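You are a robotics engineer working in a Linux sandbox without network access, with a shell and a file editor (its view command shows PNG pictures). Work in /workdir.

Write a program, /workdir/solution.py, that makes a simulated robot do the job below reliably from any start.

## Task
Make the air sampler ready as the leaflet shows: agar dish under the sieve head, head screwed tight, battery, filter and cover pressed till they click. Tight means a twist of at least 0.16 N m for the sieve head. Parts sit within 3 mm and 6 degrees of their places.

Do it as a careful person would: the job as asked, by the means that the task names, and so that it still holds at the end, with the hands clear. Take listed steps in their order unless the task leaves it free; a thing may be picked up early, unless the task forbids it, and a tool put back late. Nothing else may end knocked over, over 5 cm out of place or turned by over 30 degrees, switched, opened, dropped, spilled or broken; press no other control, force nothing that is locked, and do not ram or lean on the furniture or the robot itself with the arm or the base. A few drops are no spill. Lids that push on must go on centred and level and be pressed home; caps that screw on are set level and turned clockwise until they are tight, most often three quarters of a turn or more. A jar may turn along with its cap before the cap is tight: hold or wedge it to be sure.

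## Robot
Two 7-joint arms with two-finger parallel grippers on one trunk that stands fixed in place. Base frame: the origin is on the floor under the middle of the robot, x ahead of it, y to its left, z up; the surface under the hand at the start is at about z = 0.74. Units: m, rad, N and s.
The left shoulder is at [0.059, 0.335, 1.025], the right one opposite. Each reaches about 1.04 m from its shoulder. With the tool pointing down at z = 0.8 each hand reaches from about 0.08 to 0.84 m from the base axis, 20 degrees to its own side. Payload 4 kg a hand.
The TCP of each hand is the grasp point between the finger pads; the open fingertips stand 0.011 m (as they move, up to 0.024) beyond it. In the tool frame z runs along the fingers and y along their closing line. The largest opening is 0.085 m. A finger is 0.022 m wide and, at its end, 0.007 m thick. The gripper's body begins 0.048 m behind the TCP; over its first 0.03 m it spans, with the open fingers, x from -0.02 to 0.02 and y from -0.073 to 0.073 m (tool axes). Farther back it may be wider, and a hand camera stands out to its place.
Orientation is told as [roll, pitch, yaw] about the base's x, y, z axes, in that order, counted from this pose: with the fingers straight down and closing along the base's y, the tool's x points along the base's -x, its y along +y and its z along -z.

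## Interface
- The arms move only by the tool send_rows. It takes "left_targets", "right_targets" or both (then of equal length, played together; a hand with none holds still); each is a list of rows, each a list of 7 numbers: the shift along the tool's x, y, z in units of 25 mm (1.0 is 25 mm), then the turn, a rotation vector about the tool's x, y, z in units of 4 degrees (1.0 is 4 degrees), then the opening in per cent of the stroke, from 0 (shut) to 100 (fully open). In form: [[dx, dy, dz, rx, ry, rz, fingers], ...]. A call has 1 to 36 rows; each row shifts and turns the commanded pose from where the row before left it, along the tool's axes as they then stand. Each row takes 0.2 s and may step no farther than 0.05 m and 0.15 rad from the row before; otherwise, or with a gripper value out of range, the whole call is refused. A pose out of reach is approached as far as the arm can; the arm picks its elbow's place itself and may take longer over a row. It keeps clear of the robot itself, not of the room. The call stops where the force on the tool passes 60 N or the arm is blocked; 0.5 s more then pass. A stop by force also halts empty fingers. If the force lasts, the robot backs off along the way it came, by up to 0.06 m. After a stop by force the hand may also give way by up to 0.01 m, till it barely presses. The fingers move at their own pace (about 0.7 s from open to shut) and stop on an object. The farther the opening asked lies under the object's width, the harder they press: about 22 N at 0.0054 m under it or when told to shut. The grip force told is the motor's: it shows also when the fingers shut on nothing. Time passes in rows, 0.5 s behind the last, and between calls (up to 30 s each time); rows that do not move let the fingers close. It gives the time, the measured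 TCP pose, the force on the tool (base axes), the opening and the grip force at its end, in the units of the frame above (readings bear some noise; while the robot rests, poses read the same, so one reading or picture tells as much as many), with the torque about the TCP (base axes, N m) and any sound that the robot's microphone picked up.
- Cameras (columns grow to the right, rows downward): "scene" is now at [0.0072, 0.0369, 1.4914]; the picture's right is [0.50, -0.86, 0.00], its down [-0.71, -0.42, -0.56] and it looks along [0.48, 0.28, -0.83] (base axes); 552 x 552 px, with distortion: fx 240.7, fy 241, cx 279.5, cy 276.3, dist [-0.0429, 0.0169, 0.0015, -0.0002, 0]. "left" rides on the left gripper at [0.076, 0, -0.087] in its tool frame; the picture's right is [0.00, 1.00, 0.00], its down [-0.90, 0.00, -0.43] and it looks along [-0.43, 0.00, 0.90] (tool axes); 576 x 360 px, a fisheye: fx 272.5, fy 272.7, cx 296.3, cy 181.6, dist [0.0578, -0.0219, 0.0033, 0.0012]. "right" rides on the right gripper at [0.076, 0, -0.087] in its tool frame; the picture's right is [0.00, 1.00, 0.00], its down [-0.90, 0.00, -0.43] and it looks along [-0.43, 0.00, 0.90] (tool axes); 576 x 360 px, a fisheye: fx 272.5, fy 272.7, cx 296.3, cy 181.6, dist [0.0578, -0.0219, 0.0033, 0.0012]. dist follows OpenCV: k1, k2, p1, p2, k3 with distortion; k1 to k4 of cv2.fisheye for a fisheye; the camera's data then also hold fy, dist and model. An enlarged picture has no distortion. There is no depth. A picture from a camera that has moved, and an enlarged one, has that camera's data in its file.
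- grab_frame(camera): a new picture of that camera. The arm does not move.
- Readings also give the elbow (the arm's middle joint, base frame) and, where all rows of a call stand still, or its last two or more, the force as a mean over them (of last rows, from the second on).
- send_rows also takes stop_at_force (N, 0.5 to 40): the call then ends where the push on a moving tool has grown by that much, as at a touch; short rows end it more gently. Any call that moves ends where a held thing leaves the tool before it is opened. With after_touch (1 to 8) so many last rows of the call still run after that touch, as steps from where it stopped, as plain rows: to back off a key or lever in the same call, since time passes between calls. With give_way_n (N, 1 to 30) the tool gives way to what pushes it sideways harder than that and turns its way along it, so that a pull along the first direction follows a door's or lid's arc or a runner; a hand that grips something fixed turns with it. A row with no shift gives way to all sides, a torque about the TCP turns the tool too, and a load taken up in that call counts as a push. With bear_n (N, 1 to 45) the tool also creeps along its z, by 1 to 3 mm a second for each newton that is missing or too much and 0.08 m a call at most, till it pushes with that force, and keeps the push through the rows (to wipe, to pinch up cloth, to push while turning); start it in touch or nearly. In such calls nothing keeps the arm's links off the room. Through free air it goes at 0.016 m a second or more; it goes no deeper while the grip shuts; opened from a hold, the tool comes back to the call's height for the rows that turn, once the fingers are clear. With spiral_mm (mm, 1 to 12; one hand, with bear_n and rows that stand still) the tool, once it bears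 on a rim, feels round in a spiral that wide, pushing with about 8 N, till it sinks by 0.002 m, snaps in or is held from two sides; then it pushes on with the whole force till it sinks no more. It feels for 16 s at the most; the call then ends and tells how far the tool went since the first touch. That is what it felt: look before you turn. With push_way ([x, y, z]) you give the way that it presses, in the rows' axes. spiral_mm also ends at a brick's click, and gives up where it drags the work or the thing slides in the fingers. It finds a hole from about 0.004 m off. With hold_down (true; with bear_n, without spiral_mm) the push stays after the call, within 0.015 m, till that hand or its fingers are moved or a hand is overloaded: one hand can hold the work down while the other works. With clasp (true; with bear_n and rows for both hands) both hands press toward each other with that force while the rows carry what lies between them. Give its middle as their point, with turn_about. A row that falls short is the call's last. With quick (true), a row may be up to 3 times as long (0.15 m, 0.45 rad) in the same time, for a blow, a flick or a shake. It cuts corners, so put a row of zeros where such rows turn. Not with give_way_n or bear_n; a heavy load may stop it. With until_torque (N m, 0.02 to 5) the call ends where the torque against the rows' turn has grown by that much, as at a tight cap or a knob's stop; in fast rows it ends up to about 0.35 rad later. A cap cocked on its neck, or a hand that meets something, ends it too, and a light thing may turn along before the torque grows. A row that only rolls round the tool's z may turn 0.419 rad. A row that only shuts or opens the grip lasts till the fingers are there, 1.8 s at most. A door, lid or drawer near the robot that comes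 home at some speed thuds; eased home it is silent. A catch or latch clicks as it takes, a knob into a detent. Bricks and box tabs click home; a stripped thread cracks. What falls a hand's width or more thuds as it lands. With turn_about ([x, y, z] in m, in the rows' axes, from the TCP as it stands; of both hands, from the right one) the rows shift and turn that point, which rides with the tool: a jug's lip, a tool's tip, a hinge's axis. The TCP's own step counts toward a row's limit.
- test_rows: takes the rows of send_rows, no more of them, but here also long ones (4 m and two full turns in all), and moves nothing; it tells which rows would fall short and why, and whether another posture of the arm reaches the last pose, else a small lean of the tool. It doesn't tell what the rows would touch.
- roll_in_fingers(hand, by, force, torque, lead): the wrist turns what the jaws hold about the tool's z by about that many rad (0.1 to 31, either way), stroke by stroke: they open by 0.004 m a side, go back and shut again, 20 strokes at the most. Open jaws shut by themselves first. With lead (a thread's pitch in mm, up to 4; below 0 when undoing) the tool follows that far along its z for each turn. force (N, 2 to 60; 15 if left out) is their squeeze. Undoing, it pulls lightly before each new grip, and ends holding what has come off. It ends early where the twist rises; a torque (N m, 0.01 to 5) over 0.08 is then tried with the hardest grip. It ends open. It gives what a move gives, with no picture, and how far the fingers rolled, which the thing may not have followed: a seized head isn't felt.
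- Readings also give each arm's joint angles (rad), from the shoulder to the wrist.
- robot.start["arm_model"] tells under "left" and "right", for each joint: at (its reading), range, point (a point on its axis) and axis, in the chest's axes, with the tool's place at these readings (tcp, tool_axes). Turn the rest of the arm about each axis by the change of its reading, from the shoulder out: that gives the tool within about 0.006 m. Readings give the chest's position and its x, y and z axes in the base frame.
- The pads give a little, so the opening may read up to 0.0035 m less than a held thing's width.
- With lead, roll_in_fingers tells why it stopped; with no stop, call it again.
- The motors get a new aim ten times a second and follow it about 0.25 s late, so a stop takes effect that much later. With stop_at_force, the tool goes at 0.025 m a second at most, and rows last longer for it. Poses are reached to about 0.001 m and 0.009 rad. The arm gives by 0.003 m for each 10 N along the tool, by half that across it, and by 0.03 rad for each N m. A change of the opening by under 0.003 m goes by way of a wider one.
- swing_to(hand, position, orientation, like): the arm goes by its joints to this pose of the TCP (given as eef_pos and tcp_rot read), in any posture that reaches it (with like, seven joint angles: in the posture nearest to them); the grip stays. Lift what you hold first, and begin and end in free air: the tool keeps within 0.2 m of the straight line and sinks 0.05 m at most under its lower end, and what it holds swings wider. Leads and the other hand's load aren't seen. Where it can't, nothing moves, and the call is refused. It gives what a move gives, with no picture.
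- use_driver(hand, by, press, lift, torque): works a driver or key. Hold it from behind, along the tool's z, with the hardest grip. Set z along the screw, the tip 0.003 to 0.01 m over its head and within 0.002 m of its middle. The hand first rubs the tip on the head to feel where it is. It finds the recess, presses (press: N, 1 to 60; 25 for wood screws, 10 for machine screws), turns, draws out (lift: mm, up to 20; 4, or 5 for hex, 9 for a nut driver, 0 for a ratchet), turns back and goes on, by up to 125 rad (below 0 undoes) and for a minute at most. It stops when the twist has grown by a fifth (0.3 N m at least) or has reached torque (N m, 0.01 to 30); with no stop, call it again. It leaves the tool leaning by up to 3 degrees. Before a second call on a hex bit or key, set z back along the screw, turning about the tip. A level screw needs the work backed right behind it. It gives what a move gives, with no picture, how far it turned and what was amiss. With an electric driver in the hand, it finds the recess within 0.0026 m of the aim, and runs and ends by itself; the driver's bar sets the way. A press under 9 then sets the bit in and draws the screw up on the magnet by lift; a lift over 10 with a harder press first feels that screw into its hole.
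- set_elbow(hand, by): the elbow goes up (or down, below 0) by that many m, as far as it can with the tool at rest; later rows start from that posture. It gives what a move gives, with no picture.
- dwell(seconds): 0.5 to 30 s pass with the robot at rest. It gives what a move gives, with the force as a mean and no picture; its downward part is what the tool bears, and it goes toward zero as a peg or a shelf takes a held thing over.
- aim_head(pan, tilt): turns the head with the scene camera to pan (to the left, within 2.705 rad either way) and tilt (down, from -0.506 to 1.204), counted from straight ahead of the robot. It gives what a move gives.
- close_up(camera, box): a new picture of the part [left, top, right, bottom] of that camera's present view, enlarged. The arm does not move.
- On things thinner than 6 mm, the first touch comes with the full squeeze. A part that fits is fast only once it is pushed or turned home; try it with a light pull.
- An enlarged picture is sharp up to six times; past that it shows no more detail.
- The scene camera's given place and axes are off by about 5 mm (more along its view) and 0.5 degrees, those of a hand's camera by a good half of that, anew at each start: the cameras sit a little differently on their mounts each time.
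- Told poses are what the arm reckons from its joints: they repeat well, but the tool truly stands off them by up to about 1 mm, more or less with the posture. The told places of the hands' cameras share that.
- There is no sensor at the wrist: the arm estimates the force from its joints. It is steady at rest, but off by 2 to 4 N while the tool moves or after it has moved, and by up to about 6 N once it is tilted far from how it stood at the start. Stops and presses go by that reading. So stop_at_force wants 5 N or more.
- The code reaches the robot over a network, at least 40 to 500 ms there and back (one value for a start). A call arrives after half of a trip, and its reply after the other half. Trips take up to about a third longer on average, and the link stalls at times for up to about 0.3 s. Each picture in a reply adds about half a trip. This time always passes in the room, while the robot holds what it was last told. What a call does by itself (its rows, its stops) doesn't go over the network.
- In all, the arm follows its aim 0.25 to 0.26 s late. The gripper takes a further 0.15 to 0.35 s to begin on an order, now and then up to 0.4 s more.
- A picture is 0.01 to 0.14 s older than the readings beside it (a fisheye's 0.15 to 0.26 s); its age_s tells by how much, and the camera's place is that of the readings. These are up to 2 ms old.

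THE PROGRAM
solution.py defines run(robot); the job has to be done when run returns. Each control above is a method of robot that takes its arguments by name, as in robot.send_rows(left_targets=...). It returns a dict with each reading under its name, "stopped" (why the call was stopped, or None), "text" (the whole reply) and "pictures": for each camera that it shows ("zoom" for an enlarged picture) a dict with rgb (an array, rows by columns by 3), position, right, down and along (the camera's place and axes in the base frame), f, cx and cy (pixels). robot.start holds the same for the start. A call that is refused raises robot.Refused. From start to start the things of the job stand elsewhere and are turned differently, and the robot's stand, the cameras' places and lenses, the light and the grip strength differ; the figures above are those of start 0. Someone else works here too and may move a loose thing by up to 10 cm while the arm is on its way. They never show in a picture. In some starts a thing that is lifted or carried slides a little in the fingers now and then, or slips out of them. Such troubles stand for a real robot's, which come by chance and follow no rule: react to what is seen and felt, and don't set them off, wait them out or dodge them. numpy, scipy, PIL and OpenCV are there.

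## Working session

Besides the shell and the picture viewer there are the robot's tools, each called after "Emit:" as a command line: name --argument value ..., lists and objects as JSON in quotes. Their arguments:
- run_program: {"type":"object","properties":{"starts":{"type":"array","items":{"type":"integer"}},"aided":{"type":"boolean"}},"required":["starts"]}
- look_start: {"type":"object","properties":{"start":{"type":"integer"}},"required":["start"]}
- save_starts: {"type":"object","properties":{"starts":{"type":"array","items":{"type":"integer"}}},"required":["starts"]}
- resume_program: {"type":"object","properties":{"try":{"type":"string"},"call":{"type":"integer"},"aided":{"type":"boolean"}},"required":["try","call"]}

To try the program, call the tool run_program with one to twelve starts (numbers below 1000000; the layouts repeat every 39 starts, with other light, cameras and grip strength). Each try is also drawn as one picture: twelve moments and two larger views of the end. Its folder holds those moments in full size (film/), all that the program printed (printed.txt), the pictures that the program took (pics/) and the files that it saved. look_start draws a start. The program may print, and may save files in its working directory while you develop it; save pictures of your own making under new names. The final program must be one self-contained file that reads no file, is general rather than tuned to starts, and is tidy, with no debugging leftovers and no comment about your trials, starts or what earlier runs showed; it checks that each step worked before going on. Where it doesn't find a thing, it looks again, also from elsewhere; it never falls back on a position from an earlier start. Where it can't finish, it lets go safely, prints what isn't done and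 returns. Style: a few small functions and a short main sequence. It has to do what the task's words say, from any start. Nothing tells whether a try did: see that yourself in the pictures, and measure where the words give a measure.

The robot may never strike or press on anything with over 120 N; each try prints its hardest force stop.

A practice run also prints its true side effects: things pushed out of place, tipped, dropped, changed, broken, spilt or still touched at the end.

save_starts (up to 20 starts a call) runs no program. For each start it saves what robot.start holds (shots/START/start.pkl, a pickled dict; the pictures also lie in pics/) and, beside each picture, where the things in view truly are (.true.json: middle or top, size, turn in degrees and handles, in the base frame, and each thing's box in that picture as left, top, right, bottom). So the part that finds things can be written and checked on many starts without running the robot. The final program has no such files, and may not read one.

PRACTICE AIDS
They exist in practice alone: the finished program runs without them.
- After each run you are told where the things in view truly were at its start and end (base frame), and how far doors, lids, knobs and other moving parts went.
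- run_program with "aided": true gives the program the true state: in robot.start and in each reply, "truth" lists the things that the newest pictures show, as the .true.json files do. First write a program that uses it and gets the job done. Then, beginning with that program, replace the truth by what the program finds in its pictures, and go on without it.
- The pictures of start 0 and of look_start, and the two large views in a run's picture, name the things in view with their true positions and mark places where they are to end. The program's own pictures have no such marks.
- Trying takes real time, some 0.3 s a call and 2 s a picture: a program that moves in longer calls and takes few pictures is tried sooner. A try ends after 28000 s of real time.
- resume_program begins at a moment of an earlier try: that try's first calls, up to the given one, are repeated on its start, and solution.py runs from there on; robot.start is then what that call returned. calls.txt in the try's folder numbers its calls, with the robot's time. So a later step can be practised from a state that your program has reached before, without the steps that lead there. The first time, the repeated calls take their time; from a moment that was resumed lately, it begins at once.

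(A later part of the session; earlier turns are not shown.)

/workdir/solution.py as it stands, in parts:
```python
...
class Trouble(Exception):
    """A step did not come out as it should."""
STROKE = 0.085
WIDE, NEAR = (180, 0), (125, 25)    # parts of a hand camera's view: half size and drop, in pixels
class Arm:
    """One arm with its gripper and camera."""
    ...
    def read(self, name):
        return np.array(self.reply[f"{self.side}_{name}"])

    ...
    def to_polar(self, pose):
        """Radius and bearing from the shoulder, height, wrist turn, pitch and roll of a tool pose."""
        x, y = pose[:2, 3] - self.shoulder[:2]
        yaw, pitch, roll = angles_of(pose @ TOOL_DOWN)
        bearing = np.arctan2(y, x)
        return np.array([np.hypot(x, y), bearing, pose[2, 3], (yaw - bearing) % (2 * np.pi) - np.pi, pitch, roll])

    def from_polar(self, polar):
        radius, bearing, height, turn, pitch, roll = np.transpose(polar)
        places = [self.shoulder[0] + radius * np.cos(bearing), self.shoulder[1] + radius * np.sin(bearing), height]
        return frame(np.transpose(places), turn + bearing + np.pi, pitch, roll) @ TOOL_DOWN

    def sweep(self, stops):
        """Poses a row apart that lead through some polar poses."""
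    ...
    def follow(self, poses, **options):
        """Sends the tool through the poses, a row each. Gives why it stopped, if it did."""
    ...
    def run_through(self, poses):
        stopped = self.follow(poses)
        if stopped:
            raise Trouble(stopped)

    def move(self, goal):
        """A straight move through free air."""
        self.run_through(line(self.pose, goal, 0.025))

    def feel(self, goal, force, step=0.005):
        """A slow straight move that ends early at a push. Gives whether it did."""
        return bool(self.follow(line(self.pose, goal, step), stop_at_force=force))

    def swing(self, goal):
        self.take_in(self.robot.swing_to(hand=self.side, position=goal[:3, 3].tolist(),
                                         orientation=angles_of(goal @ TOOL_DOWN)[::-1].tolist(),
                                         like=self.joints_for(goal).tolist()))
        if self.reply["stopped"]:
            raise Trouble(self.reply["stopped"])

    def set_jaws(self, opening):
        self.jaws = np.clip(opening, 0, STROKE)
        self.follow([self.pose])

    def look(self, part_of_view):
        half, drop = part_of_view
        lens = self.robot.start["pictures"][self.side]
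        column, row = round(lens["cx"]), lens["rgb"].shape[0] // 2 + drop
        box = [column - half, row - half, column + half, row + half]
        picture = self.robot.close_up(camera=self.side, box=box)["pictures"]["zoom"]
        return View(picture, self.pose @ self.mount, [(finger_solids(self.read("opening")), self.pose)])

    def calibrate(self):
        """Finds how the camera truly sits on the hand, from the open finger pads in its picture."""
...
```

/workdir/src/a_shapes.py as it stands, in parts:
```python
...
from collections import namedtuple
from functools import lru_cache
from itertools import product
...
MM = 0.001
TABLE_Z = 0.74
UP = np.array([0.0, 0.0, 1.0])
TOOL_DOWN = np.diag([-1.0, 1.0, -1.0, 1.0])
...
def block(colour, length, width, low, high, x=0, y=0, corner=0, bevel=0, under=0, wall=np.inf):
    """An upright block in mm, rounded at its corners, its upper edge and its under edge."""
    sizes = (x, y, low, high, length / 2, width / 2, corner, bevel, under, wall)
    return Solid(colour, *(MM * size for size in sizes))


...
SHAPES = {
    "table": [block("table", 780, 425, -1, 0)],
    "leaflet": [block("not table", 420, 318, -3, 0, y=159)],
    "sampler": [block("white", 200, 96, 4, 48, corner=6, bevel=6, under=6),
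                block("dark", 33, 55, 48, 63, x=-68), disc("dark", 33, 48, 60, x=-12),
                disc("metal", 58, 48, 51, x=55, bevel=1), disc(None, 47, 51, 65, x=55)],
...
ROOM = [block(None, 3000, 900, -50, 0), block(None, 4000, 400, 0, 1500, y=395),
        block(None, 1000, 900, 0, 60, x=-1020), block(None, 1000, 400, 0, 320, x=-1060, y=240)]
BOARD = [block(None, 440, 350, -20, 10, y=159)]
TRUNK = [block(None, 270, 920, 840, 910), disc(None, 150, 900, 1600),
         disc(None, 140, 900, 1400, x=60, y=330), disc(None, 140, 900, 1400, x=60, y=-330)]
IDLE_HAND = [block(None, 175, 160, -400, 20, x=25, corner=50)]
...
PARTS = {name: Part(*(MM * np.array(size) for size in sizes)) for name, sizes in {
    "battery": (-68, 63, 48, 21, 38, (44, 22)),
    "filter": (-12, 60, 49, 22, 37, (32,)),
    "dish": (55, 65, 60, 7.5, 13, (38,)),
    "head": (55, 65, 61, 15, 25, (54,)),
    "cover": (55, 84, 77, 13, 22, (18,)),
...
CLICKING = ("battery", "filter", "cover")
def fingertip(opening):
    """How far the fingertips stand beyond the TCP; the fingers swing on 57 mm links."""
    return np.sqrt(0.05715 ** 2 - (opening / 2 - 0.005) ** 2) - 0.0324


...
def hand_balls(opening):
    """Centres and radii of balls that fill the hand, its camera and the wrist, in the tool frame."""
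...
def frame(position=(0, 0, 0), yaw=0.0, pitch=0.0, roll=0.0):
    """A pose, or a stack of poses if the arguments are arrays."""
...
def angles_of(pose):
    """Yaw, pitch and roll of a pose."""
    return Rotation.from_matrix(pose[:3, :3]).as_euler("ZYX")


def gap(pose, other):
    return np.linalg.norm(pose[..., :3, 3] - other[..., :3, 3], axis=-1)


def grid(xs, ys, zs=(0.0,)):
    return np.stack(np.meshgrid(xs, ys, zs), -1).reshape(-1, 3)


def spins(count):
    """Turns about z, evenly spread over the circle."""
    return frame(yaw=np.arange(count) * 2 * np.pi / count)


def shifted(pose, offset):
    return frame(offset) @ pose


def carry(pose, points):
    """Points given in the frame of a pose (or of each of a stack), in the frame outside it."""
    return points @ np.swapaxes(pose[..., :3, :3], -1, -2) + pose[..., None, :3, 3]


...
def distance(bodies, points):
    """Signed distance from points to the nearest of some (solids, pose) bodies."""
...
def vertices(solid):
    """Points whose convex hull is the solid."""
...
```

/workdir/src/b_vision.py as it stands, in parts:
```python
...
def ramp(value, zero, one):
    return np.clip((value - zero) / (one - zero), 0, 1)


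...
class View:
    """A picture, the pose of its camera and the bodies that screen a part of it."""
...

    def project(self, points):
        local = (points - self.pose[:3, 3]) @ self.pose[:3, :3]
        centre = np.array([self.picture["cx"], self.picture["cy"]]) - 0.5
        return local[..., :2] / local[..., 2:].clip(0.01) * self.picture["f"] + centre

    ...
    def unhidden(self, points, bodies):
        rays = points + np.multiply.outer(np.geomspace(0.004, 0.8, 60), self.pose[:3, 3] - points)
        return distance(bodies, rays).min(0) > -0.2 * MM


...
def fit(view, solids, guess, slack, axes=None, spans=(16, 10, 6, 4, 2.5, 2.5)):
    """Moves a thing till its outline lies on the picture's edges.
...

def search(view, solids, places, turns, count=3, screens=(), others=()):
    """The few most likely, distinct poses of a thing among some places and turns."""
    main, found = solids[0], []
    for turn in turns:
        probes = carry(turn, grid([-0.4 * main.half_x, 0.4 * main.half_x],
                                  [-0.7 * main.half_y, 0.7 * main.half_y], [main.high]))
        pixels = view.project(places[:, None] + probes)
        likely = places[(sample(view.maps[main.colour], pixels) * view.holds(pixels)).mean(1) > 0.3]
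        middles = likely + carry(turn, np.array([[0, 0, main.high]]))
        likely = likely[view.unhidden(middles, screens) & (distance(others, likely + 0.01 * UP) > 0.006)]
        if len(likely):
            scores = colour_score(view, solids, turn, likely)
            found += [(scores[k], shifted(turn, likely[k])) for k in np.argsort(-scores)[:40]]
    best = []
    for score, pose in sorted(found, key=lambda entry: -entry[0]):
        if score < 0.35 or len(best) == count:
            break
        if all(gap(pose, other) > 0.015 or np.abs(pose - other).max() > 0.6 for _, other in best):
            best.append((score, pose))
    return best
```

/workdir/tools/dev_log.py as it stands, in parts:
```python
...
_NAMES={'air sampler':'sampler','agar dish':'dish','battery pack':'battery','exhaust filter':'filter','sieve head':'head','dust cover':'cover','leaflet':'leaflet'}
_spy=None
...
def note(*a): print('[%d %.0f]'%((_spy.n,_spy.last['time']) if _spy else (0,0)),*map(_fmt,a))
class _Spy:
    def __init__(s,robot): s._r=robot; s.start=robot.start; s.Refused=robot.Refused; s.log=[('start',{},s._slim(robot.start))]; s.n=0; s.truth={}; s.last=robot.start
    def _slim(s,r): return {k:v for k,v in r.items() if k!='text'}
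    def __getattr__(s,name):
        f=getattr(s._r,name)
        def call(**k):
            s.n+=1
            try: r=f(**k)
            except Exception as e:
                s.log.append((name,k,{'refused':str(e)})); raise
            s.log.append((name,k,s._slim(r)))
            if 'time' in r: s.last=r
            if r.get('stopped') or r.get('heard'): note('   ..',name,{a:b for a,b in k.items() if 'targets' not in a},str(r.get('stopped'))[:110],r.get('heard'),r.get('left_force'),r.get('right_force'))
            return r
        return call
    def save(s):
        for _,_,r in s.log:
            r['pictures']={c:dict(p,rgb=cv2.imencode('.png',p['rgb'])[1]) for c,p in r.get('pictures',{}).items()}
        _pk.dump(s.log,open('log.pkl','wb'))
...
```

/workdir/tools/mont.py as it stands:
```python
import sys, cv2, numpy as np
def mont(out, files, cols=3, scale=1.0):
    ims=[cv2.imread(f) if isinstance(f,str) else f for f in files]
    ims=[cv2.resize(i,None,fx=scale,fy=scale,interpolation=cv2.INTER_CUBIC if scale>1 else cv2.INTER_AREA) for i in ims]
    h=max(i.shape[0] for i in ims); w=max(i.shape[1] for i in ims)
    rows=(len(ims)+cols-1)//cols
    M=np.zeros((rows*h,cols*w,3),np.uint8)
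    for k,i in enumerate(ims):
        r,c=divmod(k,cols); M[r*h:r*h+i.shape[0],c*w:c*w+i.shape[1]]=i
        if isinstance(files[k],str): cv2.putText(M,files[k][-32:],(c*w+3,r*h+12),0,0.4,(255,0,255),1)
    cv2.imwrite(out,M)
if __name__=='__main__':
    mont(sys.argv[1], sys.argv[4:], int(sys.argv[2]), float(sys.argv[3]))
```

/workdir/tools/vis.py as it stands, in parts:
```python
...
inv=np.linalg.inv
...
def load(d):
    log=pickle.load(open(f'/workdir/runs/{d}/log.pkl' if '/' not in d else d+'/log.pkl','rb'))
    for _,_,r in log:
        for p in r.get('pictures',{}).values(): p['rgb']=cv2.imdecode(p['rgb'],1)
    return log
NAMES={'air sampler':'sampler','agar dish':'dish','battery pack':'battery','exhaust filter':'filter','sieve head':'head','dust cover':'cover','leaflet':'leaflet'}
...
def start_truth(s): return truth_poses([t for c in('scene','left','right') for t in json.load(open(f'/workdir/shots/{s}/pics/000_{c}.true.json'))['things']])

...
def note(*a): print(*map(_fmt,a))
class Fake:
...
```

```bash
cd /workdir && python3 - <<'E'
s=open('src/a_shapes.py').read()
s=s.replace('"leaflet": [block("not table", 420, 318, -3, 0, y=159)],','"leaflet": [block("not table", 420, 70, -3, 0, y=35), block(None, 430, 260, -4, 2, y=190)],')
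open('src/a_shapes.py','w').write(s)
s=open('src/b_vision.py').read()
s=s.replace("def search(view, solids, places, turns, count=3, screens=(), others=()):","def search(view, solids, places, turns, count):")
s=s.replace('''        likely = likely[view.unhidden(middles, screens) & (distance(others, likely + 0.01 * UP) > 0.006)]
''','''        likely = likely[view.unhidden(middles, view.screens)]
''')
s=s.replace("gap(pose, other) > 0.015 or","gap(pose, other) > 0.012 + 0.15 * main.half_x or")
s=s.replace('''    def project(self, points):''','''    def behind(self, bodies):
        view = copy(self)
        view.screens = self.screens + bodies
        return view

    def project(self, points):''')
open('src/b_vision.py','w').write(s)
s=open('src/a_shapes.py').read()
s=s.replace("from functools","from copy import copy\nfrom functools")
open('src/a_shapes.py','w').write(s)
E
cat > src/d_bench.py <<'E'


# -------------------------------------------------------------------------------------- bench

class Bench:
    """The arms, and where things stood when they were last seen."""

    def __init__(self, robot):
        self.robot = robot
        self.arms = [Arm(robot, "left"), Arm(robot, "right")]
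        self.loose = {}         # poses in the base frame
        self.fitted = {}        # poses in the sampler's frame
        self.clicked = set()

    def pose_of(self, name):
        return self.loose["sampler"] @ self.fitted[name] if name in self.fitted else self.loose[name]

    def seat(self, name):
        return self.loose["sampler"] @ frame((PARTS[name].x, 0, PARTS[name].seat))

    def things(self, but=None):
        """The leaflet, the sampler and the parts as (solids, pose) bodies."""
        poses = {name: self.pose_of(name) for name in [*self.loose, *self.fitted]}
        poses.update({arm.load: arm.pose @ arm.grip for arm in self.arms if arm.load})
        return [(BOARD if name == "leaflet" else SHAPES[name], pose)
                for name, pose in poses.items() if name not in (but, "table")]


# ----------------------------------------------------------------------------------- planning

TRAVEL_Z = TABLE_Z + 0.165      # the height of the TCP on the way from place to place
LEANS = np.radians([0, 8, -8, 15, -15, 22, -22, 32, -32, 45, -45])


def above(poses):
    poses = poses.copy()
    poses[..., 2, 3] = poses[..., 2, 3].clip(TRAVEL_Z)
    return poses


def cost(bench, arm, poses, opening, but=None):
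    """How awkward each pose is for a hand; infinite where it can't go."""
    strain = arm.strain(poses)
    total = np.where(strain < 1, strain ** 2, np.inf)
    centres, radii = hand_balls(opening)
    points = carry(poses[strain < 1], centres)
    idle = [(IDLE_HAND, other.home) for other in bench.arms if other is not arm]
    for body in [(ROOM, bench.loose["table"]), (TRUNK, frame())] + idle + bench.things(but):
        room = (distance([body], points) - radii).min(-1)
        total[strain < 1] += np.where(room > 0, 2 * ramp(room, 0.015, 0) ** 2, np.inf)
    return total


def descent_cost(bench, arm, poses, opening, but):
    """The cost of coming straight down to each pose."""
    way = [poses + share * (above(poses) - poses) for share in (0, 0.12, 0.35, 1)]
    return cost(bench, arm, np.array(way), opening, but).max(0)


def easiest(bench, arm, poses, opening, but=None):
    """The cost and the pose that suits a hand best; of equal ones, that nearest to how it stands."""
    turns = np.abs(poses - arm.pose)[:, :3, :3].max((1, 2))
    costs = descent_cost(bench, arm, poses, opening, but) + 0.1 * np.sqrt(turns)
    return costs.min() + 0.1 * (gap(arm.pose, arm.home) < 0.02), poses[costs.argmin()]


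def cheapest(options, what):
    """The rest of the option whose first entry, its cost, is lowest."""
    best = min(options, key=lambda option: option[0])
    note("plan", what, *[getattr(x, "side", x) for x in best if np.ndim(x) < 3])
    if np.isinf(best[0]):
        raise Trouble(f"no hand has room to {what}")
    return best[1:]


def travel(bench, arm, goal):
    """Takes a hand to a pose above the things by a short, clear way, turning where there is room."""
    for other in bench.arms:
        if other is not arm and goal is not arm.home:
            park(bench, other)
    start, end = arm.to_polar(arm.pose), arm.to_polar(goal)
    bearings = [start[1], end[1], (start[1] + end[1]) / 2, -0.5 * arm.sense]
    routes = [arm.sweep([start, end])] + [
        arm.sweep([start, np.r_[via, start[3:]], np.r_[via, end[3:]], end])
        for via in grid(np.arange(0.26, 0.7, 0.08), bearings, [max(start[2], end[2])])]
    costs = [cost(bench, arm, route, arm.read("opening"), arm.load)[:-1].sum() + 0.2 * len(route) for route in routes]
    note("travel", arm.side, np.argmin(costs), min(costs), end)
    if np.isinf(min(costs)):
        raise Trouble(f"the {arm.side} hand has no clear way")
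    arm.run_through(routes[np.argmin(costs)])


def park(bench, arm):
    if gap(arm.pose, arm.home) > 0.02:
        travel(bench, arm, arm.home)


def draw_back(bench, arm):
    """Pulls an arm in, sets its elbow up and parks it as far to its side as the room allows."""
    _, bearing, _, turn, _, _ = arm.to_polar(arm.pose)
    arm.move(arm.from_polar([0.3, bearing, 1.0, turn, 0, 0]))
    turn = -1.5 * arm.sense * np.sign(arm.read("joint angles")[6])
    arm.swing(arm.from_polar([0.3, bearing, 1.0, turn, 0, 0]))
    arc = arm.sweep(np.array([[0.26, arm.sense * bearing, 1.0, turn, 0, 0] for bearing in (-0.6, 1.5)]))
    clear = np.cumprod(distance([(ROOM, bench.loose["table"])], arc[:, :3, 3]) > 0.15)
    arm.home = arc[max(clear.sum() - 1, 0)]
    park(bench, arm)


def holds(name):
    """Ways to hold a part: a penalty, the width held and tool poses all round it, in its frame."""
    part = PARTS[name]
    for lean, (quarters, width) in product(LEANS, enumerate(part.widths)):
        depth = (part.hold - part.tips - 0.011 * abs(np.sin(lean))) / np.cos(lean)
        if depth > MM:
            tool = frame(part.hold * UP, quarters * np.pi / 2, lean) @ TOOL_DOWN
            yield 2 * abs(lean), width, symmetries(name) @ tool @ frame((depth - fingertip(width)) * UP)


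def symmetries(name):
    return spins(2 if name == "battery" else 36)


# ------------------------------------------------------------------------------------ finding

ON_TABLE = np.array([0.01, 0.01, 0.0003, 0.002, 0.002, 0.15])
IN_HAND = np.array([0.002, 0.0007, 0.002, 0.01, 0.06, 0.02])
IN_SEAT = np.array([0.002, 0.002, 0.002, 0.04, 0.04, 0.04])


def find_table(bench, view):
    """Looks for the table round the spot that the head camera looks at."""
    spot = view.pose[:3, 3] + view.pose[:3, 2] * (TABLE_Z - view.pose[2, 3]) / view.pose[2, 2]
    places = spot + grid(*[np.arange(-0.36, 0.37, 0.02)] * 2)
    for score, guess in search(view, SHAPES["table"], places, spins(72)[36:], 1):
        pose, support = fit(view, SHAPES["table"], guess, 2 * ON_TABLE)
        note("table", score, support, pose)
        if support > 0.35:
            bench.loose["table"] = pose


def resting_poses(bench, name):
    """Places on the table and turns in which a thing may be met."""
    table = bench.loose["table"]
    if name == "leaflet":
        return (carry(table, grid(np.arange(-0.22, 0.22, 0.008), np.arange(-0.04, 0.16, 0.008))),
                frame(yaw=angles_of(table)[0] + np.linspace(-0.3, 0.3, 13), roll=np.radians(68)))
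    if name == "sampler":
        return carry(table, grid(np.arange(-0.37, 0.37, 0.008), np.arange(-0.19, 0.19, 0.008))), spins(48)
    places = carry(table, grid(np.arange(-0.4, 0.4, 0.004), np.arange(-0.22, 0.22, 0.004)))
    return places, spins(24)[:12] if name == "battery" else spins(1)


def locate(bench, view, name, afresh=True):
    """Measures a loose thing where it was last seen or, failing that, anywhere on the table."""
    view, solids = view.behind(bench.things(name)), SHAPES[name]
    if name == "sampler":
        solids = solids + [
            solid._replace(colour=None, x=seat[0, 3], low=solid.low + seat[2, 3], high=solid.high + seat[2, 3])
            for part, seat in bench.fitted.items() for solid in SHAPES[part]]
    if name in bench.loose:
        pose, support = fit(view, solids, bench.loose[name], ON_TABLE)
        note("  local", name, support, pose, miss(name, pose))
        if support > 0.6:
            bench.loose[name] = pose
            return True
    if not afresh:
        return False
    sightings = [(score, *fit(view, solids, guess, ON_TABLE))
                 for score, guess in search(view, solids, *resting_poses(bench, name), 5)]
    score, pose, support = max(sightings, key=lambda seen: seen[0] + seen[2], default=(0, None, 0))
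    note("  search", name, score, support, pose, miss(name, pose), np.array([seen[::2] for seen in sightings]).ravel())
    if score + support > 1.1 and support > 0.45:
        bench.loose[name] = pose
    return pose is not None and bench.loose.get(name) is pose


def notice(bench, view):
    """Brings the places of all loose things in a view up to date. Gives their names."""
    in_use = [*bench.fitted, *(arm.load for arm in bench.arms)]
    return [name for name in ("leaflet", "sampler", *PARTS) if name not in in_use and locate(bench, view, name)]


def overview(bench):
    """An enlarged picture of the table from the head camera."""
    view = View(bench.robot.grab_frame(camera="scene")["pictures"]["scene"])
    pixels = view.project(carry(bench.loose["table"], vertices(SHAPES["table"][0])))
    middle, half = (pixels.min(0) + pixels.max(0)) / 2, np.ptp(pixels, axis=0).max() / 2 + 5
    box = np.r_[middle - half, middle + half].round().astype(int).clip(0, len(view.rgb)).tolist()
    return View(bench.robot.close_up(camera="scene", box=box)["pictures"]["zoom"])


def look_down_at(bench, spot):
    """A wide view of a spot on the table from a hand camera, high above it."""
    poses = frame(spot) @ spins(24) @ TOOL_DOWN @ frame((0.075, 0, -0.24))
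    arm, pose = cheapest([(awkward, arm, pose) for arm in bench.arms
                          for awkward, pose in [easiest(bench, arm, poses, STROKE)]], "look at the table")
    travel(bench, arm, pose)
    return arm.look(WIDE)


def survey(bench, wanted):
    """Looks over the table with the head, then with a hand from spot after spot till a thing shows."""
    for arm in bench.arms:
        park(bench, arm)
    if wanted in notice(bench, overview(bench)):
        return
    for spot in carry(bench.loose["table"], grid([0, -0.25, 0.25], [-0.08])):
        if wanted in notice(bench, look_down_at(bench, spot)):
            return
    raise Trouble(f"the {wanted} is nowhere to be seen")
E
cat > src/e_steps.py <<'E'


# -------------------------------------------------------------------------------------- steps

LEAD = 0.003 / (2 * np.pi)      # how far the sieve head sinks for each radian
TIGHT_SEAT = 0.052
TIGHT_TWIST = 0.22


def get_ready(bench):
    find_table(bench, View(bench.robot.start["pictures"]["scene"]))
    for arm in bench.arms:
        draw_back(bench, arm)
        arm.calibrate()
    survey(bench, "leaflet")
    notice(bench, look_down_at(bench, carry(bench.loose["table"], grid([-0.1], [-0.05]))[0]))


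def hover(bench, name, plan):
    """Brings a hand above the pose that a plan gives, planning anew until the thing is seen to be there."""
    if name not in bench.loose:
        survey(bench, name)
    arm, pose, *_ = plan()
    for _ in range(5):
        travel(bench, arm, above(pose))
        if name not in notice(bench, arm.look(WIDE)):
            survey(bench, name)
        arm, pose, *details = plan()
        if gap(arm.pose, above(pose)) < 0.02 and np.abs(arm.pose - pose)[:3, :3].max() < 0.3:
            return arm, pose, *details
    raise Trouble(f"the {name} does not stay where it was seen")


def pick_up(bench, name):
    def plan():
        options = []
        for arm, (penalty, width, tools) in product(bench.arms, holds(name)):
            taking, pose = easiest(bench, arm, bench.loose[name] @ tools, width + 0.016, name)
            putting, _ = easiest(bench, arm, bench.seat(name) @ tools, width + 0.008, name)
            options.append((penalty + taking + putting, arm, pose, width))
        return cheapest(options, f"take the {name}")

    arm, pose, width = hover(bench, name, plan)
    arm.jaws = width + 0.016
    arm.move(shifted(pose, 0.05 * UP))
    before = bench.loose[name]
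    if not locate(bench, arm.look(NEAR), name) or gap(before, bench.loose[name]) > 0.006:
        raise Trouble(f"the {name} is no longer where it was")
    moved = bench.loose[name] @ inv(before)
    pose = moved @ pose if name == "battery" else shifted(pose, (bench.loose[name] - before)[:3, 3])
    if arm.feel(pose, 8) and gap(arm.pose, pose) > 0.002:
        raise Trouble(f"the fingers met something on their way to the {name}")
    note("at", arm.pose, (arm.pose - pose)[:3, 3] * 1e3)
    arm.set_jaws(width - 0.008)
    note("gripped", arm.read("opening"), arm.read("grip_force"))
    if abs(arm.read("opening") - width) > 0.004:
        raise Trouble(f"the fingers did not close on the {name}")
    arm.load, arm.grip = name, inv(arm.pose) @ bench.loose.pop(name)
    arm.grip[1, 3] = 0
    arm.move(above(arm.pose))


def measure_load(arm, view):
    """Finds how the held part lies in the fingers now."""
    tool, solids = arm.pose, SHAPES[arm.load]
    pose, support = fit(view, solids, tool @ arm.grip, IN_HAND, tool)
    if support < 0.8:
        slides = frame(grid([-0.006, 0, 0.006], [0], [0, 0.008]))[:, None] @ frame(pitch=np.array([-0.25, 0, 0.25]))
        pose, support = max([(pose, support + 0.05)] + [fit(view, solids, tool @ slide @ arm.grip, IN_HAND, tool)
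                            for slide in slides.reshape(-1, 4, 4)], key=lambda result: result[1])
    note("  load", support, pose, miss(arm.load, pose), "slid", inv(tool) @ pose @ inv(arm.grip))
    if support < 0.4:
        raise Trouble(f"the {arm.load} is not seen in the fingers")
    arm.grip = inv(tool) @ pose


def let_go(arm):
    arm.set_jaws(arm.read("opening") + 0.008)
    arm.load = None
    arm.move(above(arm.pose))


def insert(bench, arm):
    name, part = arm.load, PARTS[arm.load]

    def plan():
        poses = bench.seat(name) @ symmetries(name) @ inv(arm.grip)
        awkward, pose = easiest(bench, arm, poses, arm.read("opening") + 0.008, name)
        return cheapest([(awkward, arm, pose)], f"put the {name} in")

    def height():
        return (inv(bench.loose["sampler"]) @ arm.pose @ arm.grip)[2, 3]

    hover(bench, "sampler", plan)
    measure_load(arm, arm.look(NEAR))
    arm.move(above(plan()[1]))
    arm.heard = ""
    if arm.feel(shifted(plan()[1], (part.mouth - part.seat + 0.006) * UP), 8):
        raise Trouble(f"the {name} met something above its seat")
    view = arm.look(NEAR)
    measure_load(arm, view)
    if not locate(bench, view, "sampler", afresh=False):
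        raise Trouble("the sampler is no longer where it was")
    goal = plan()[1]
    note("correction", (goal - arm.pose)[:3, 3] * 1e3)
    arm.move(shifted(goal, (part.mouth - part.seat + 0.003) * UP))
    note("correction", (goal - arm.pose)[:3, 3] * 1e3)
    arm.feel(shifted(goal, -0.002 * UP), 6, 0.002)
    note("down", height(), (goal - arm.pose)[:3, 3] * 1e3, arm.read("force"))
    if height() > part.mouth - 0.002:
        arm.follow([arm.pose] * 3, bear_n=8, spiral_mm=3, push_way=(-arm.pose[2, :3]).tolist())
        note("spiral", height(), (goal - arm.pose)[:3, 3] * 1e3, arm.read("force"))
    if height() > part.mouth - 0.002:
        raise Trouble(f"the {name} did not enter its seat")
    if name in CLICKING and "snap" not in arm.heard:
        arm.feel(shifted(arm.pose, (part.seat - height() - 0.005) * UP), 14, 0.002)
        note("pressed", height(), arm.read("force"))
    if "snap" in arm.heard:
        bench.clicked.add(name)
    bench.fitted[name] = frame((part.x, 0, part.seat))
    let_go(arm)
    inspect(bench, arm, name)


def inspect(bench, arm, name):
    """Checks by the hand camera that a part sits where it belongs. Gives its pose."""
    view = arm.look(NEAR)
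    if not locate(bench, view, "sampler"):
        raise Trouble("the sampler is no longer where it was")
    seat = bench.pose_of(name)
    pose, support = fit(view.behind(bench.things(name)), SHAPES[name], seat, IN_SEAT)
    note("  inspect", name, support, inv(seat) @ pose, miss(name, pose))
    if support < 0.45 or gap(pose, seat) > 0.003 or pose[2, 2] < np.cos(np.radians(5)):
        raise Trouble(f"the {name} does not sit in its place")
    return pose


def put_in(bench, name):
    if name not in bench.fitted:
        insert(bench, next((arm for arm in bench.arms if arm.load), None) or pick_up(bench, name))


def press_home(bench, name):
    """Presses on a part with shut fingers if it has not clicked yet."""
    def plan():
        top = max(solid.high for solid in SHAPES[name])
        options = []
        for arm, lean in product(bench.arms, LEANS[:7]):
            tool = frame(top * UP, pitch=lean) @ TOOL_DOWN @ frame((0.01 * np.sign(lean), 0, -fingertip(0)))
            awkward, pose = easiest(bench, arm, bench.seat(name) @ spins(24) @ tool, 0, name)
            options.append((awkward + 2 * abs(lean), arm, pose))
        return cheapest(options, f"press the {name}")

    if name in bench.clicked:
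        return
    arm, pose = hover(bench, "sampler", plan)
    arm.set_jaws(0)
    arm.heard = ""
    arm.feel(shifted(pose, -0.012 * UP), 32)
    note("top press", (arm.pose - pose)[:3, 3] * 1e3, arm.read("force"))
    arm.move(above(pose))
    if "snap" in arm.heard:
        bench.clicked.add(name)
    arm.set_jaws(STROKE)
    inspect(bench, arm, name)
    if name not in bench.clicked:
        raise Trouble(f"the {name} did not click")


def screw_tight(bench, name):
    """Turns the sieve head clockwise, stroke by stroke, till it holds the twist."""
    def plan():
        options = []
        for arm, (penalty, width, tools) in product(bench.arms, holds(name)):
            poses = bench.pose_of(name) @ tools
            costs = descent_cost(bench, arm, shifted(poses, (TIGHT_SEAT - bench.fitted[name][2, 3]) * UP), width + 0.008, name)
            costs += 0.02 * np.abs(poses - arm.pose)[:, :3, :3].max((1, 2))
            for steps in (12, 8, 4):
                worst = np.max([np.roll(costs, k) for k in range(steps + 1)], 0) + 0.1 * np.sqrt(np.abs(poses - arm.pose)[:, :3, :3].max((1, 2)))
                options.append((penalty + worst.min() + 8 / steps, arm, poses[worst.argmin()], np.radians(10 * steps)))
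        return cheapest(options, f"turn the {name}")

    def turned(start, angle, sink):
        share = np.linspace(0, 1, int(abs(angle) / 0.14) + 2)[1:]
        return axis @ frame(-sink * share[:, None] * UP, -angle * share) @ inv(axis) @ start

    arm, start, stroke = hover(bench, "sampler", plan)
    axis = frame(np.r_[bench.seat(name)[:2, 3], 0])
    width = PARTS[name].widths[0]
    arm.jaws = width + 0.008
    if arm.feel(start, 8) and gap(arm.pose, start) > 0.002:
        raise Trouble(f"the fingers met something on their way to the {name}")
    for _ in range(60):
        left = (bench.fitted[name][2, 3] - TIGHT_SEAT) / LEAD
        angle = np.clip(left - 0.3, 0.5, stroke)
        arm.set_jaws(0)
        before = arm.pose
        arm.follow(turned(before, angle, angle * LEAD + 0.5 * MM), until_torque=0.35)
        angle = angles_of(before @ inv(arm.pose))[0]
        held, force = arm.read("moment")[2], arm.read("force")
        arm.set_jaws(width + 0.008)
        twist = held - arm.read("moment")[2]
        note("stroke", left, angle, "twist", twist, force - arm.read("force"), arm.pose)
        if twist > TIGHT_TWIST:
            break
        sunk = np.clip(angle, 0, max(left, 0)) * LEAD * UP
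        bench.fitted[name], start = shifted(bench.fitted[name], -sunk), shifted(start, -sunk)
        arm.run_through(np.array([*turned(start, angle, 0)[-2::-1], start]))
    else:
        raise Trouble(f"the {name} does not come tight")
    bench.fitted[name][2, 3] = TIGHT_SEAT
    arm.move(above(arm.pose))
    inspect(bench, arm, name)


def run(robot):
    bench = Bench(robot)
    get_ready(bench)
    for name in PARTS:
        note("=====", name)
        put_in(bench, name)
        if name in CLICKING:
            press_home(bench, name)
        if name == "head":
            screw_tight(bench, name)
    for arm in bench.arms:
        park(bench, arm)
E
python3 - <<'E'
s=open('/workdir/tools/dev_log.py').read()
s=s.replace("class _Spy:",'''def miss(name,pose):
    if pose is None or name=='leaflet': return ''
    for t in _spy.log[-1][2].get('truth',[]):
        if _NAMES.get(t['name'])==name:
            h={'sampler':.0325}.get(name,max(s.high for s in SHAPES[name])/2)
            return 'MISS '+str(((pose[:3,3]+h*pose[:3,2]-t['centre'])*1e3).round(1))+' tilt %s'%t['tilt']
    return ''
class _Spy:''')
open('/workdir/tools/dev_log.py','w').write(s)
s=open('/workdir/tools/vis.py').read()
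s+='''
TRUTH=[]
def miss(name,pose):
    if pose is None or name=='leaflet': return ''
    for t in TRUTH:
        if NAMES.get(t['name'])==name:
            h={'sampler':.0325}.get(name,max(s.high for s in SHAPES[name])/2)
            return 'MISS '+str(((pose[:3,3]+h*pose[:3,2]-t['centre'])*1e3).round(1))+' tilt %s'%t['tilt']
    return ''
'''
open('/workdir/tools/vis.py','w').write(s)
E
cat > tools/build.sh <<'E'
cd /workdir; cat src/[a-z]_*.py $1 tools/dev_log.py > solution.py; python3 -m pyflakes solution.py 2>/dev/null; python3 -c "import ast;ast.parse(open('/workdir/solution.py').read())"
E
cd tools; cat > t_over.py <<'E'
from vis import *
import time
ims=[]
for s in (1,6,8,9,10,11,13,19,4,14):
    log=load(f'008_start{s}'); b=Bench(Fake(log[0][2])); print('==',s)
    r=[r for n,k,r in log if n=='close_up'][0]; T=start_truth(s); TRUTH[:]=r['truth']
    find_table(b,View(log[0][2]['pictures']['scene'])); v=View(r['pictures']['zoom'])
    t0=time.time(); print(notice(b,v),time.time()-t0)
    if 'leaflet' in T: note('   err',inv(T['leaflet']@frame((0,-.0605,0)))@b.loose['leaflet'])
E
python3 t_over.py | grep -v -e battery.0 -e filter.0 -e dish.0 -e cover.0 -e ^table
```

```text
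== 1
  search leaflet 0.993 0.858 <519.8 399.5 740.0 | -90.9 0.0 68.0>  [0.99 0.86 0.74 0.66 0.74 0.68 0.62 0.56 0.56 0.12]
  search sampler 0.758 1 <373.6 406.7 740.0 | -69.2 -0.0 0.0> MISS [9.6 0.7 0.5] tilt 0 [0.76 1.   0.49 0.13 0.48 0.4  0.47 0.24 0.46 0.15]
  search head 0.991 0.603 <434.7 218.9 739.9 | 0.0 -0.0 0.0> MISS [8.7 0.9 0. ] tilt 0 [0.99 0.6  0.63 0.35 0.59 0.19 0.55 0.54 0.55 0.28]
['leaflet', 'sampler', 'battery', 'filter', 'dish', 'head', 'cover'] 2.4306678771972656
   err <-6.7 14.1 -0.0 | 0.1 0.0 68.0>
== 6
  search leaflet 0.762 0.454 <706.2 -127.2 739.9 | -134.9 0.0 68.0>  [0.76 0.45 0.69 0.15 0.62 0.11 0.61 0.18 0.57 0.13]
  search sampler 0.525 0.931 <625.6 -104.9 740.0 | -131.2 -0.0 -0.0> MISS [-15.4   8.1   0.5] tilt 0 [0.54 0.14 0.52 0.93 0.51 0.08 0.49 0.06 0.49 0.06]
  search head 0.913 0.6 <516.5 -331.4 740.0 | -0.1 -0.0 -0.0> MISS [-14.5  10.6   0.1] tilt 0 [0.91 0.6  0.63 0.35 0.6  0.31 0.56 0.15 0.55 0.58]
['leaflet', 'sampler', 'battery', 'filter', 'dish', 'head', 'cover'] 2.0436761379241943
   err <0.7 -13.4 -0.1 | 0.1 0.0 68.0>
== 8
  search leaflet 0.935 0.847 <710.9 -139.6 740.0 | -134.6 0.0 68.0>  [0.93 0.85 0.69 0.58 0.67 0.62 0.59 0.07 0.58 0.06]
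  search sampler 0.685 0.914 <626.6 -51.4 740.0 | -167.2 -0.0 0.0> MISS [-7.4 -2.4  0.5] tilt 0 [0.69 0.91 0.53 0.33 0.51 0.41 0.48 0.07 0.48 0.06]
  search head 0.892 0.6 <540.7 -232.5 740.1 | -0.1 -0.0 -0.0> MISS [-6.3 -0.5  0.2] tilt 0 [0.89 0.6  0.56 0.14 0.55 0.62 0.54 0.37 0.53 0.35]
['leaflet', 'sampler', 'battery', 'filter', 'dish', 'head', 'cover'] 2.1226799488067627
   err <6.1 -1.4 -0.0 | 0.4 0.0 68.0>
== 9
  search leaflet 0.934 0.745 <716.9 -3.7 740.1 | -134.6 0.0 68.0>  [0.93 0.75 0.81 0.69 0.71 0.62 0.7  0.6  0.58 0.06]
  search sampler 0.674 0.96 <660.3 124.5 740.0 | 7.4 -0.0 0.0> MISS [ 0.3 -1.5  0.5] tilt 0 [0.67 0.96 0.6  0.05 0.56 0.54 0.56 0.33 0.53 0.04]
  search head 0.952 0.565 <545.6 -59.5 740.0 | -0.0 -0.0 -0.0> MISS [ 1.6 -2.5  0.1] tilt 0 [0.95 0.56 0.64 0.39 0.58 0.28 0.58 0.27 0.57 0.36]
['leaflet', 'sampler', 'battery', 'filter', 'dish', 'head', 'cover'] 2.1338589191436768
   err <5.5 6.4 0.1 | 0.4 0.0 68.0>
== 10
  search leaflet 0.93 0.812 <587.7 -84.5 740.0 | -137.0 -0.0 68.0>  [0.93 0.81 0.86 0.65 0.75 0.68 0.7  0.55 0.57 0.09]
  search sampler 0.718 0.984 <681.7 249.0 739.9 | 25.6 -0.0 0.0> MISS [2.7 5.  0.4] tilt 0 [0.72 0.98 0.56 0.06 0.55 0.34 0.55 0.45 0.53 0.02]
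  search head 0.955 0.593 <502.2 103.0 740.0 | -0.1 -0.0 0.0> MISS [1.2 5.  0.1] tilt 0 [0.96 0.59 0.68 0.31 0.61 0.37 0.61 0.37 0.6  0.3 ]
['leaflet', 'sampler', 'battery', 'filter', 'dish', 'head', 'cover'] 2.1817402839660645
   err <1.2 1.3 0.0 | -0.0 -0.0 68.0>
== 11
  search leaflet 0.913 0.765 <512.2 381.2 740.1 | -89.9 0.0 68.0>  [0.91 0.77 0.66 0.61 0.66 0.61 0.57 0.06 0.55 0.06]
  search sampler 0.678 0.644 <406.0 389.3 740.1 | -70.3 0.0 0.0> MISS [ 2.  11.3  0.6] tilt 0 [0.68 0.64 0.46 0.23 0.46 0.12 0.44 0.13 0.44 0.12]
  search head 0.961 0.596 <376.6 216.9 740.0 | -0.1 -0.0 0.0> MISS [1.6 4.9 0.1] tilt 0 [0.96 0.6  0.65 0.37 0.58 0.75 0.53 0.36]
['leaflet', 'sampler', 'battery', 'filter', 'dish', 'head', 'cover'] 2.1851155757904053
   err <-21.2 8.7 0.1 | 0.1 0.0 68.0>
== 13
  search leaflet 0.899 0.789 <690.2 -36.7 740.0 | -135.1 0.0 68.0>  [0.9  0.79 0.72 0.64 0.68 0.3  0.62 0.11 0.58 0.45]
  search sampler 0.648 0.989 <694.5 95.2 740.0 | -144.3 -0.0 0.0> MISS [ 0.5 -8.8  0.5] tilt 0 [0.65 0.99 0.56 0.13 0.53 0.24 0.5  0.24 0.49 0.25]
  search head 0.939 0.596 <507.7 13.8 740.0 | -0.0 -0.0 -0.0> MISS [ 0.7 -7.2  0.1] tilt 0 [0.94 0.6  0.66 0.41 0.6  0.3  0.58 0.54 0.57 0.25]
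['leaflet', 'sampler', 'battery', 'filter', 'dish', 'head', 'cover'] 2.08488130569458
   err <-1.7 10.9 0.0 | -0.1 0.0 68.0>
== 19
  search leaflet 0.98 0.794 <664.8 -56.8 740.0 | -133.8 0.0 68.0>  [0.98 0.79 0.76 0.69 0.74 0.66 0.69 0.6  0.59 0.12]
  search sampler 0.648 0.99 <754.4 234.4 739.9 | 138.5 0.0 -0.0> MISS [-0.6 -7.6  0.4] tilt 0 [0.65 0.99 0.53 0.05 0.51 0.14 0.51 0.   0.5  0.04]
  search head 0.969 0.596 <659.6 156.6 740.0 | 0.1 -0.0 0.0> MISS [-0.4 -6.4  0.1] tilt 0 [0.97 0.6  0.65 0.33 0.6  0.39 0.58 0.21 0.56 0.26]
['leaflet', 'sampler', 'battery', 'filter', 'dish', 'head', 'cover'] 2.263383388519287
   err <8.2 7.1 0.0 | 0.2 0.0 68.0>
== 4
  search leaflet 0.946 0.826 <797.9 -24.9 740.0 | -134.8 0.0 68.0>  [0.95 0.83 0.72 0.63 0.7  0.67 0.57 0.15 0.57 0.05]
  search sampler 0.628 0.995 <621.4 2.9 740.0 | 111.6 -0.0 -0.0> MISS [4.4 4.9 0.5] tilt 0 [0.63 1.   0.54 0.21 0.53 0.12 0.5  0.09 0.48 0.07]
  search head 0.948 0.596 <568.3 -159.2 739.9 | -0.1 -0.0 -0.0> MISS [4.3 6.8 0. ] tilt 0 [0.95 0.6  0.61 0.41 0.57 0.14 0.56 0.4  0.56 0.38]
['leaflet', 'sampler', 'battery', 'filter', 'dish', 'head', 'cover'] 2.3062727451324463
== 14
  search leaflet 0.995 0.929 <479.7 322.9 739.9 | -90.6 0.0 68.0>  [1.   0.93 0.75 0.7  0.74 0.63 0.59 0.06 0.59 0.12]
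  search sampler 0.793 0.976 <306.6 403.6 739.9 | -91.0 -0.0 -0.0> MISS [-12.4  -2.3   0.4] tilt 0 [0.79 0.98 0.56 0.26 0.56 0.32 0.53 0.33 0.52 0.11]
  search head 0.953 0.603 <327.4 228.6 740.0 | -0.0 0.0 0.0> MISS [-13.6  -0.4   0.1] tilt 0 [0.95 0.6  0.63 0.32 0.57 0.33 0.57 0.26 0.55 0.16]
['leaflet', 'sampler', 'battery', 'filter', 'dish', 'head', 'cover'] 2.1278610229492188
   err <0.1 -12.8 -0.1 | -0.6 0.0 68.0>
```

```bash
cd /workdir && python3 - <<'E'
s=open('src/d_bench.py').read()
s=s.replace('''    score, pose, support = max(sightings, key=lambda seen: seen[0] + seen[2], default=(0, None, 0))
''','''    least_score, least_support = CONVINCING[name]
    score, pose, support = max(((score, pose, support) for score, pose, support in sightings
                                if score > least_score and support > least_support),
                               key=lambda seen: seen[0] + seen[2], default=(0, None, 0))
''')
s=s.replace('''    if score + support > 1.1 and support > 0.45:
        bench.loose[name] = pose
    return pose is not None and bench.loose.get(name) is pose
''','''    if pose is not None:
        bench.loose[name] = pose
    return pose is not None
''')
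s=s.replace('''

def find_table''','''# The least colour score and edge support with which a thing counts as found.
CONVINCING = {"leaflet": (0.7, 0.3), "sampler": (0.4, 0.55), "battery": (0.45, 0.55), "filter": (0.35, 0.5),
              "dish": (0.5, 0.5), "head": (0.75, 0.45), "cover": (0.6, 0.6)}


def find_table''',1)
open('src/d_bench.py','w').write(s)
E
sh tools/build.sh
```

```text
(no output)
```

Emit:
run_program --starts '[0,4]' --aided true

```text
start 0: the program crashed; ended at 46 s after 19 calls; force stops 0; side effects: sampler battery is still touched; picture: runs/009_start0/film.png
truly, at the start (base frame, m): air sampler middle [0.442, 0.315, 0.772], turned -66.0 degrees; agar dish middle [0.307, 0.207, 0.747], turned 32.0 degrees; battery pack middle [0.495, 0.627, 0.765], turned -16.0 degrees; exhaust filter middle [0.335, 0.548, 0.764], turned 86.0 degrees; sieve head middle [0.306, 0.315, 0.756], turned 169.0 degrees; dust cover middle [0.405, 0.125, 0.753], turned 119.0 degrees; leaflet middle [0.616, 0.342, 0.887], turned -90.0 degrees
truly, at the end (base frame, m): air sampler middle [0.442, 0.315, 0.772], turned -66.0 degrees; agar dish middle [0.307, 0.207, 0.747], turned 32.0 degrees; battery pack middle [0.495, 0.627, 0.886], turned -16.0 degrees; exhaust filter middle [0.335, 0.548, 0.764], turned 86.0 degrees; sieve head middle [0.306, 0.315, 0.756], turned 169.0 degrees; dust cover middle [0.405, 0.125, 0.753], turned 119.0 degrees; leaflet middle [0.616, 0.342, 0.887], turned -90.0 degrees; tin middle [0.178, 0.88, 0.748], turned -90.0 degrees; desiccant middle [0.248, 0.95, 0.748], turned 7.0 degrees
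.0 -0.0> MISS [-0.5  2.9  0.5] tilt 0 [0.96 0.81]
[12 30]   local head 0.3902 <314.0 321.9 740.0 | 0.1 -0.0 0.0> MISS [8.  6.9 0.1] tilt 0
[12 30]   search head 0.9683 0.7439 <305.6 316.7 740.0 | -0.0 0.0 0.0> MISS [-0.4  1.7  0.1] tilt 0 [0.97 0.74 0.58 0.17 0.56 0.5  0.56 0.26 0.56 0.37]
[12 30]   local cover 0 <415.7 130.2 740.0 | -0.2 -0.0 0.0> MISS [10.7  5.2  0.5] tilt 0
[12 30]   search cover 0 0 None  []
[12 30] ===== battery
[12 30] plan take the battery 0.7434 left <496.9 627.8 783.2 | 163.7 -0.0 -0.0> 0.044
[12 30] travel left 0 3.8 [ 0.53  0.6   0.91 -0.88 -0.   -0.  ]
[14 36]   local leaflet 0.7419 <556.0 359.0 740.0 | -90.3 0.0 68.0> 
[14 36]   local sampler 1 <443.2 315.3 740.1 | -65.8 0.0 0.0> MISS [1.2 0.3 0.6] tilt 0
[14 36]   local battery 0.9595 <495.0 626.5 740.0 | 163.8 0.0 0.0> MISS [ 0.  -0.5  0.4] tilt 0
[14 36]   local filter 0 <335.9 549.0 740.0 | -0.1 -0.0 -0.0> MISS [0.8 1.  0.5] tilt 0
[14 36]   search filter 0 0 None  []
[14 36]   local dish 0 <306.5 209.9 740.0 | -0.1 0.0 -0.0> MISS [-0.5  2.9  0.5] tilt 0
[14 36]   search dish 0 0 None  []
[14 36]   local head 0 <305.6 316.7 740.0 | -0.0 0.0 0.0> MISS [-0.4  1.7  0.1] tilt 0
[14 36]   search head 0 0 None  [0.57 0.19 0.57 0.19 0.45 0.14 0.45 0.12 0.45 0.11]
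[14 36]   local cover 0 <415.7 130.2 740.0 | -0.2 -0.0 0.0> MISS [10.7  5.2  0.5] tilt 0
[14 36]   search cover 0 0 None  []
[14 36] plan take the battery 0.7654 left <495.0 626.5 783.2 | 163.8 0.0 0.0> 0.044
[16 38]   local battery 0.6133 <495.0 627.0 740.2 | 163.8 0.0 -0.0> MISS [-0.  -0.   0.5] tilt 0
[17 42] at <495.9 626.2 783.5 | 163.6 -0.2 -0.2> [ 0.92 -0.77  0.16]
[18 44] gripped 0.044 21.6
[19 46] cpu 7.185
Traceback (most recent call last):
  File "solution.py", line 1020, in run
    try: _run(_spy)
         ~~~~^^^^^^
  File "solution.py", line 958, in run
    put_in(bench, name)
    ~~~~~~^^^^^^^^^^^^^
  File "solution.py", line 877, in put_in
    insert(bench, next((arm for arm in bench.arms if arm.load), None) or pick_up(bench, name))
    ~~~~~~^^^^^^^^^^^^^^^^^^^^^^^^^^^^^^^^^^^^^^^^^^^^^^^^^^^^^^^^^^^^^^^^^^^^^^^^^^^^^^^^^^^^
  File "solution.py", line 821, in insert
    name, part = arm.load, PARTS[arm.load]
                 ^^^^^^^^
AttributeError: 'NoneType' object has no attribute 'load'

start 4: the program crashed; ended at 51 s after 17 calls; force stops 0; side effects: none; picture: runs/009_start4/film.png
truly, at the start (base frame, m): air sampler middle [0.617, -0.002, 0.772], turned 112.0 degrees; agar dish middle [0.553, -0.269, 0.747], turned 81.0 degrees; battery pack middle [0.711, 0.099, 0.765], turned 138.0 degrees; exhaust filter middle [0.763, 0.077, 0.764], turned -80.0 degrees; sieve head middle [0.564, -0.166, 0.756], turned 31.0 degrees; dust cover middle [0.425, -0.172, 0.753], turned -14.0 degrees
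truly, at the end (base frame, m): air sampler middle [0.617, -0.002, 0.772], turned 112.0 degrees; agar dish middle [0.553, -0.269, 0.747], turned 81.0 degrees; battery pack middle [0.711, 0.099, 0.765], turned 138.0 degrees; exhaust filter middle [0.763, 0.077, 0.764], turned -80.0 degrees; sieve head middle [0.564, -0.166, 0.756], turned 31.0 degrees; dust cover middle [0.425, -0.172, 0.753], turned -14.0 degrees; leaflet middle [0.831, -0.073, 0.887], turned -135.0 degrees
9 | -0.0 -0.0 -0.0> MISS [2.5 9.  0.5] tilt 0
[13 36]   search dish 0 0 None  []
[13 36]   local head 0.2222 <566.7 -158.3 739.9 | -0.0 -0.0 -0.0> MISS [2.7 7.7 0. ] tilt 0
[13 36]   search head 0 0 None  [0.69 0.21 0.69 0.3  0.59 0.77 0.59 0.5  0.56 0.34]
[13 36]   local cover 0 <431.1 -164.4 739.9 | -0.0 0.0 0.0> MISS [6.1 7.6 0.4] tilt 0
[13 36]   search cover 0 0 None  []
[13 36] ===== battery
[13 36] plan take the battery 1.245 left <712.9 100.2 785.3 | 138.6 15.0 0.0> 0.044
[13 36] travel left 17 7.466 [ 0.69 -0.34  0.91 -0.38  0.26  0.  ]
[15 46]   local leaflet 0.8646 <795.1 -24.5 740.0 | -134.6 0.0 68.0> 
[15 46]   local sampler 0.506 <615.0 -1.3 740.1 | 111.8 0.0 -0.0> MISS [-2.1  0.7  0.6] tilt 0
[15 46]   search sampler 0 0 None  [0.68 0.5  0.65 0.3  0.59 0.2  0.55 0.11 0.54 0.09]
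[15 46]   local battery 0.7164 <708.9 101.3 740.0 | 137.9 0.0 0.0> MISS [-2.1  2.3  0.4] tilt 0
[15 46]   local filter 1 <761.3 78.8 740.0 | -0.0 -0.0 -0.0> MISS [-1.7  1.8  0.5] tilt 0
[15 46]   local dish 0 <555.5 -260.0 739.9 | -0.0 -0.0 -0.0> MISS [2.5 9.  0.5] tilt 0
[15 46]   search dish 0 0 None  []
[15 46]   local head 0 <568.3 -159.2 739.9 | -0.1 -0.0 -0.0> MISS [4.3 6.8 0. ] tilt 0
[15 46]   search head 0 0 None  [0.55 0.12 0.53 0.12 0.51 0.19 0.51 0.04 0.47 0.09]
[15 46]   local cover 0 <431.1 -164.4 739.9 | -0.0 0.0 0.0> MISS [6.1 7.6 0.4] tilt 0
[15 46]   search cover 0 0 None  []
[15 46] plan take the battery 1.071 left <707.4 102.6 785.3 | 137.9 15.0 0.0> 0.044
[17 51]   local battery 0.5437 <708.0 100.8 740.0 | 138.2 0.0 0.0> MISS [-3.   1.8  0.4] tilt 0
[17 51]   search battery 0 0 None  [0.72 0.53 0.55 0.06 0.54 0.21 0.53 0.16 0.51 0.07]
[17 51] cpu 14.05
Traceback (most recent call last):
  File "solution.py", line 1020, in run
    try: _run(_spy)
         ~~~~^^^^^^
  File "solution.py", line 958, in run
    put_in(bench, name)
    ~~~~~~^^^^^^^^^^^^^
  File "solution.py", line 877, in put_in
    insert(bench, next((arm for arm in bench.arms if arm.load), None) or pick_up(bench, name))
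                                                                         ~~~~~~~^^^^^^^^^^^^^
  File "solution.py", line 785, in pick_up
    raise Trouble(f"the {name} is no longer where it was")
<run_path>.Trouble: the battery is no longer where it was
```

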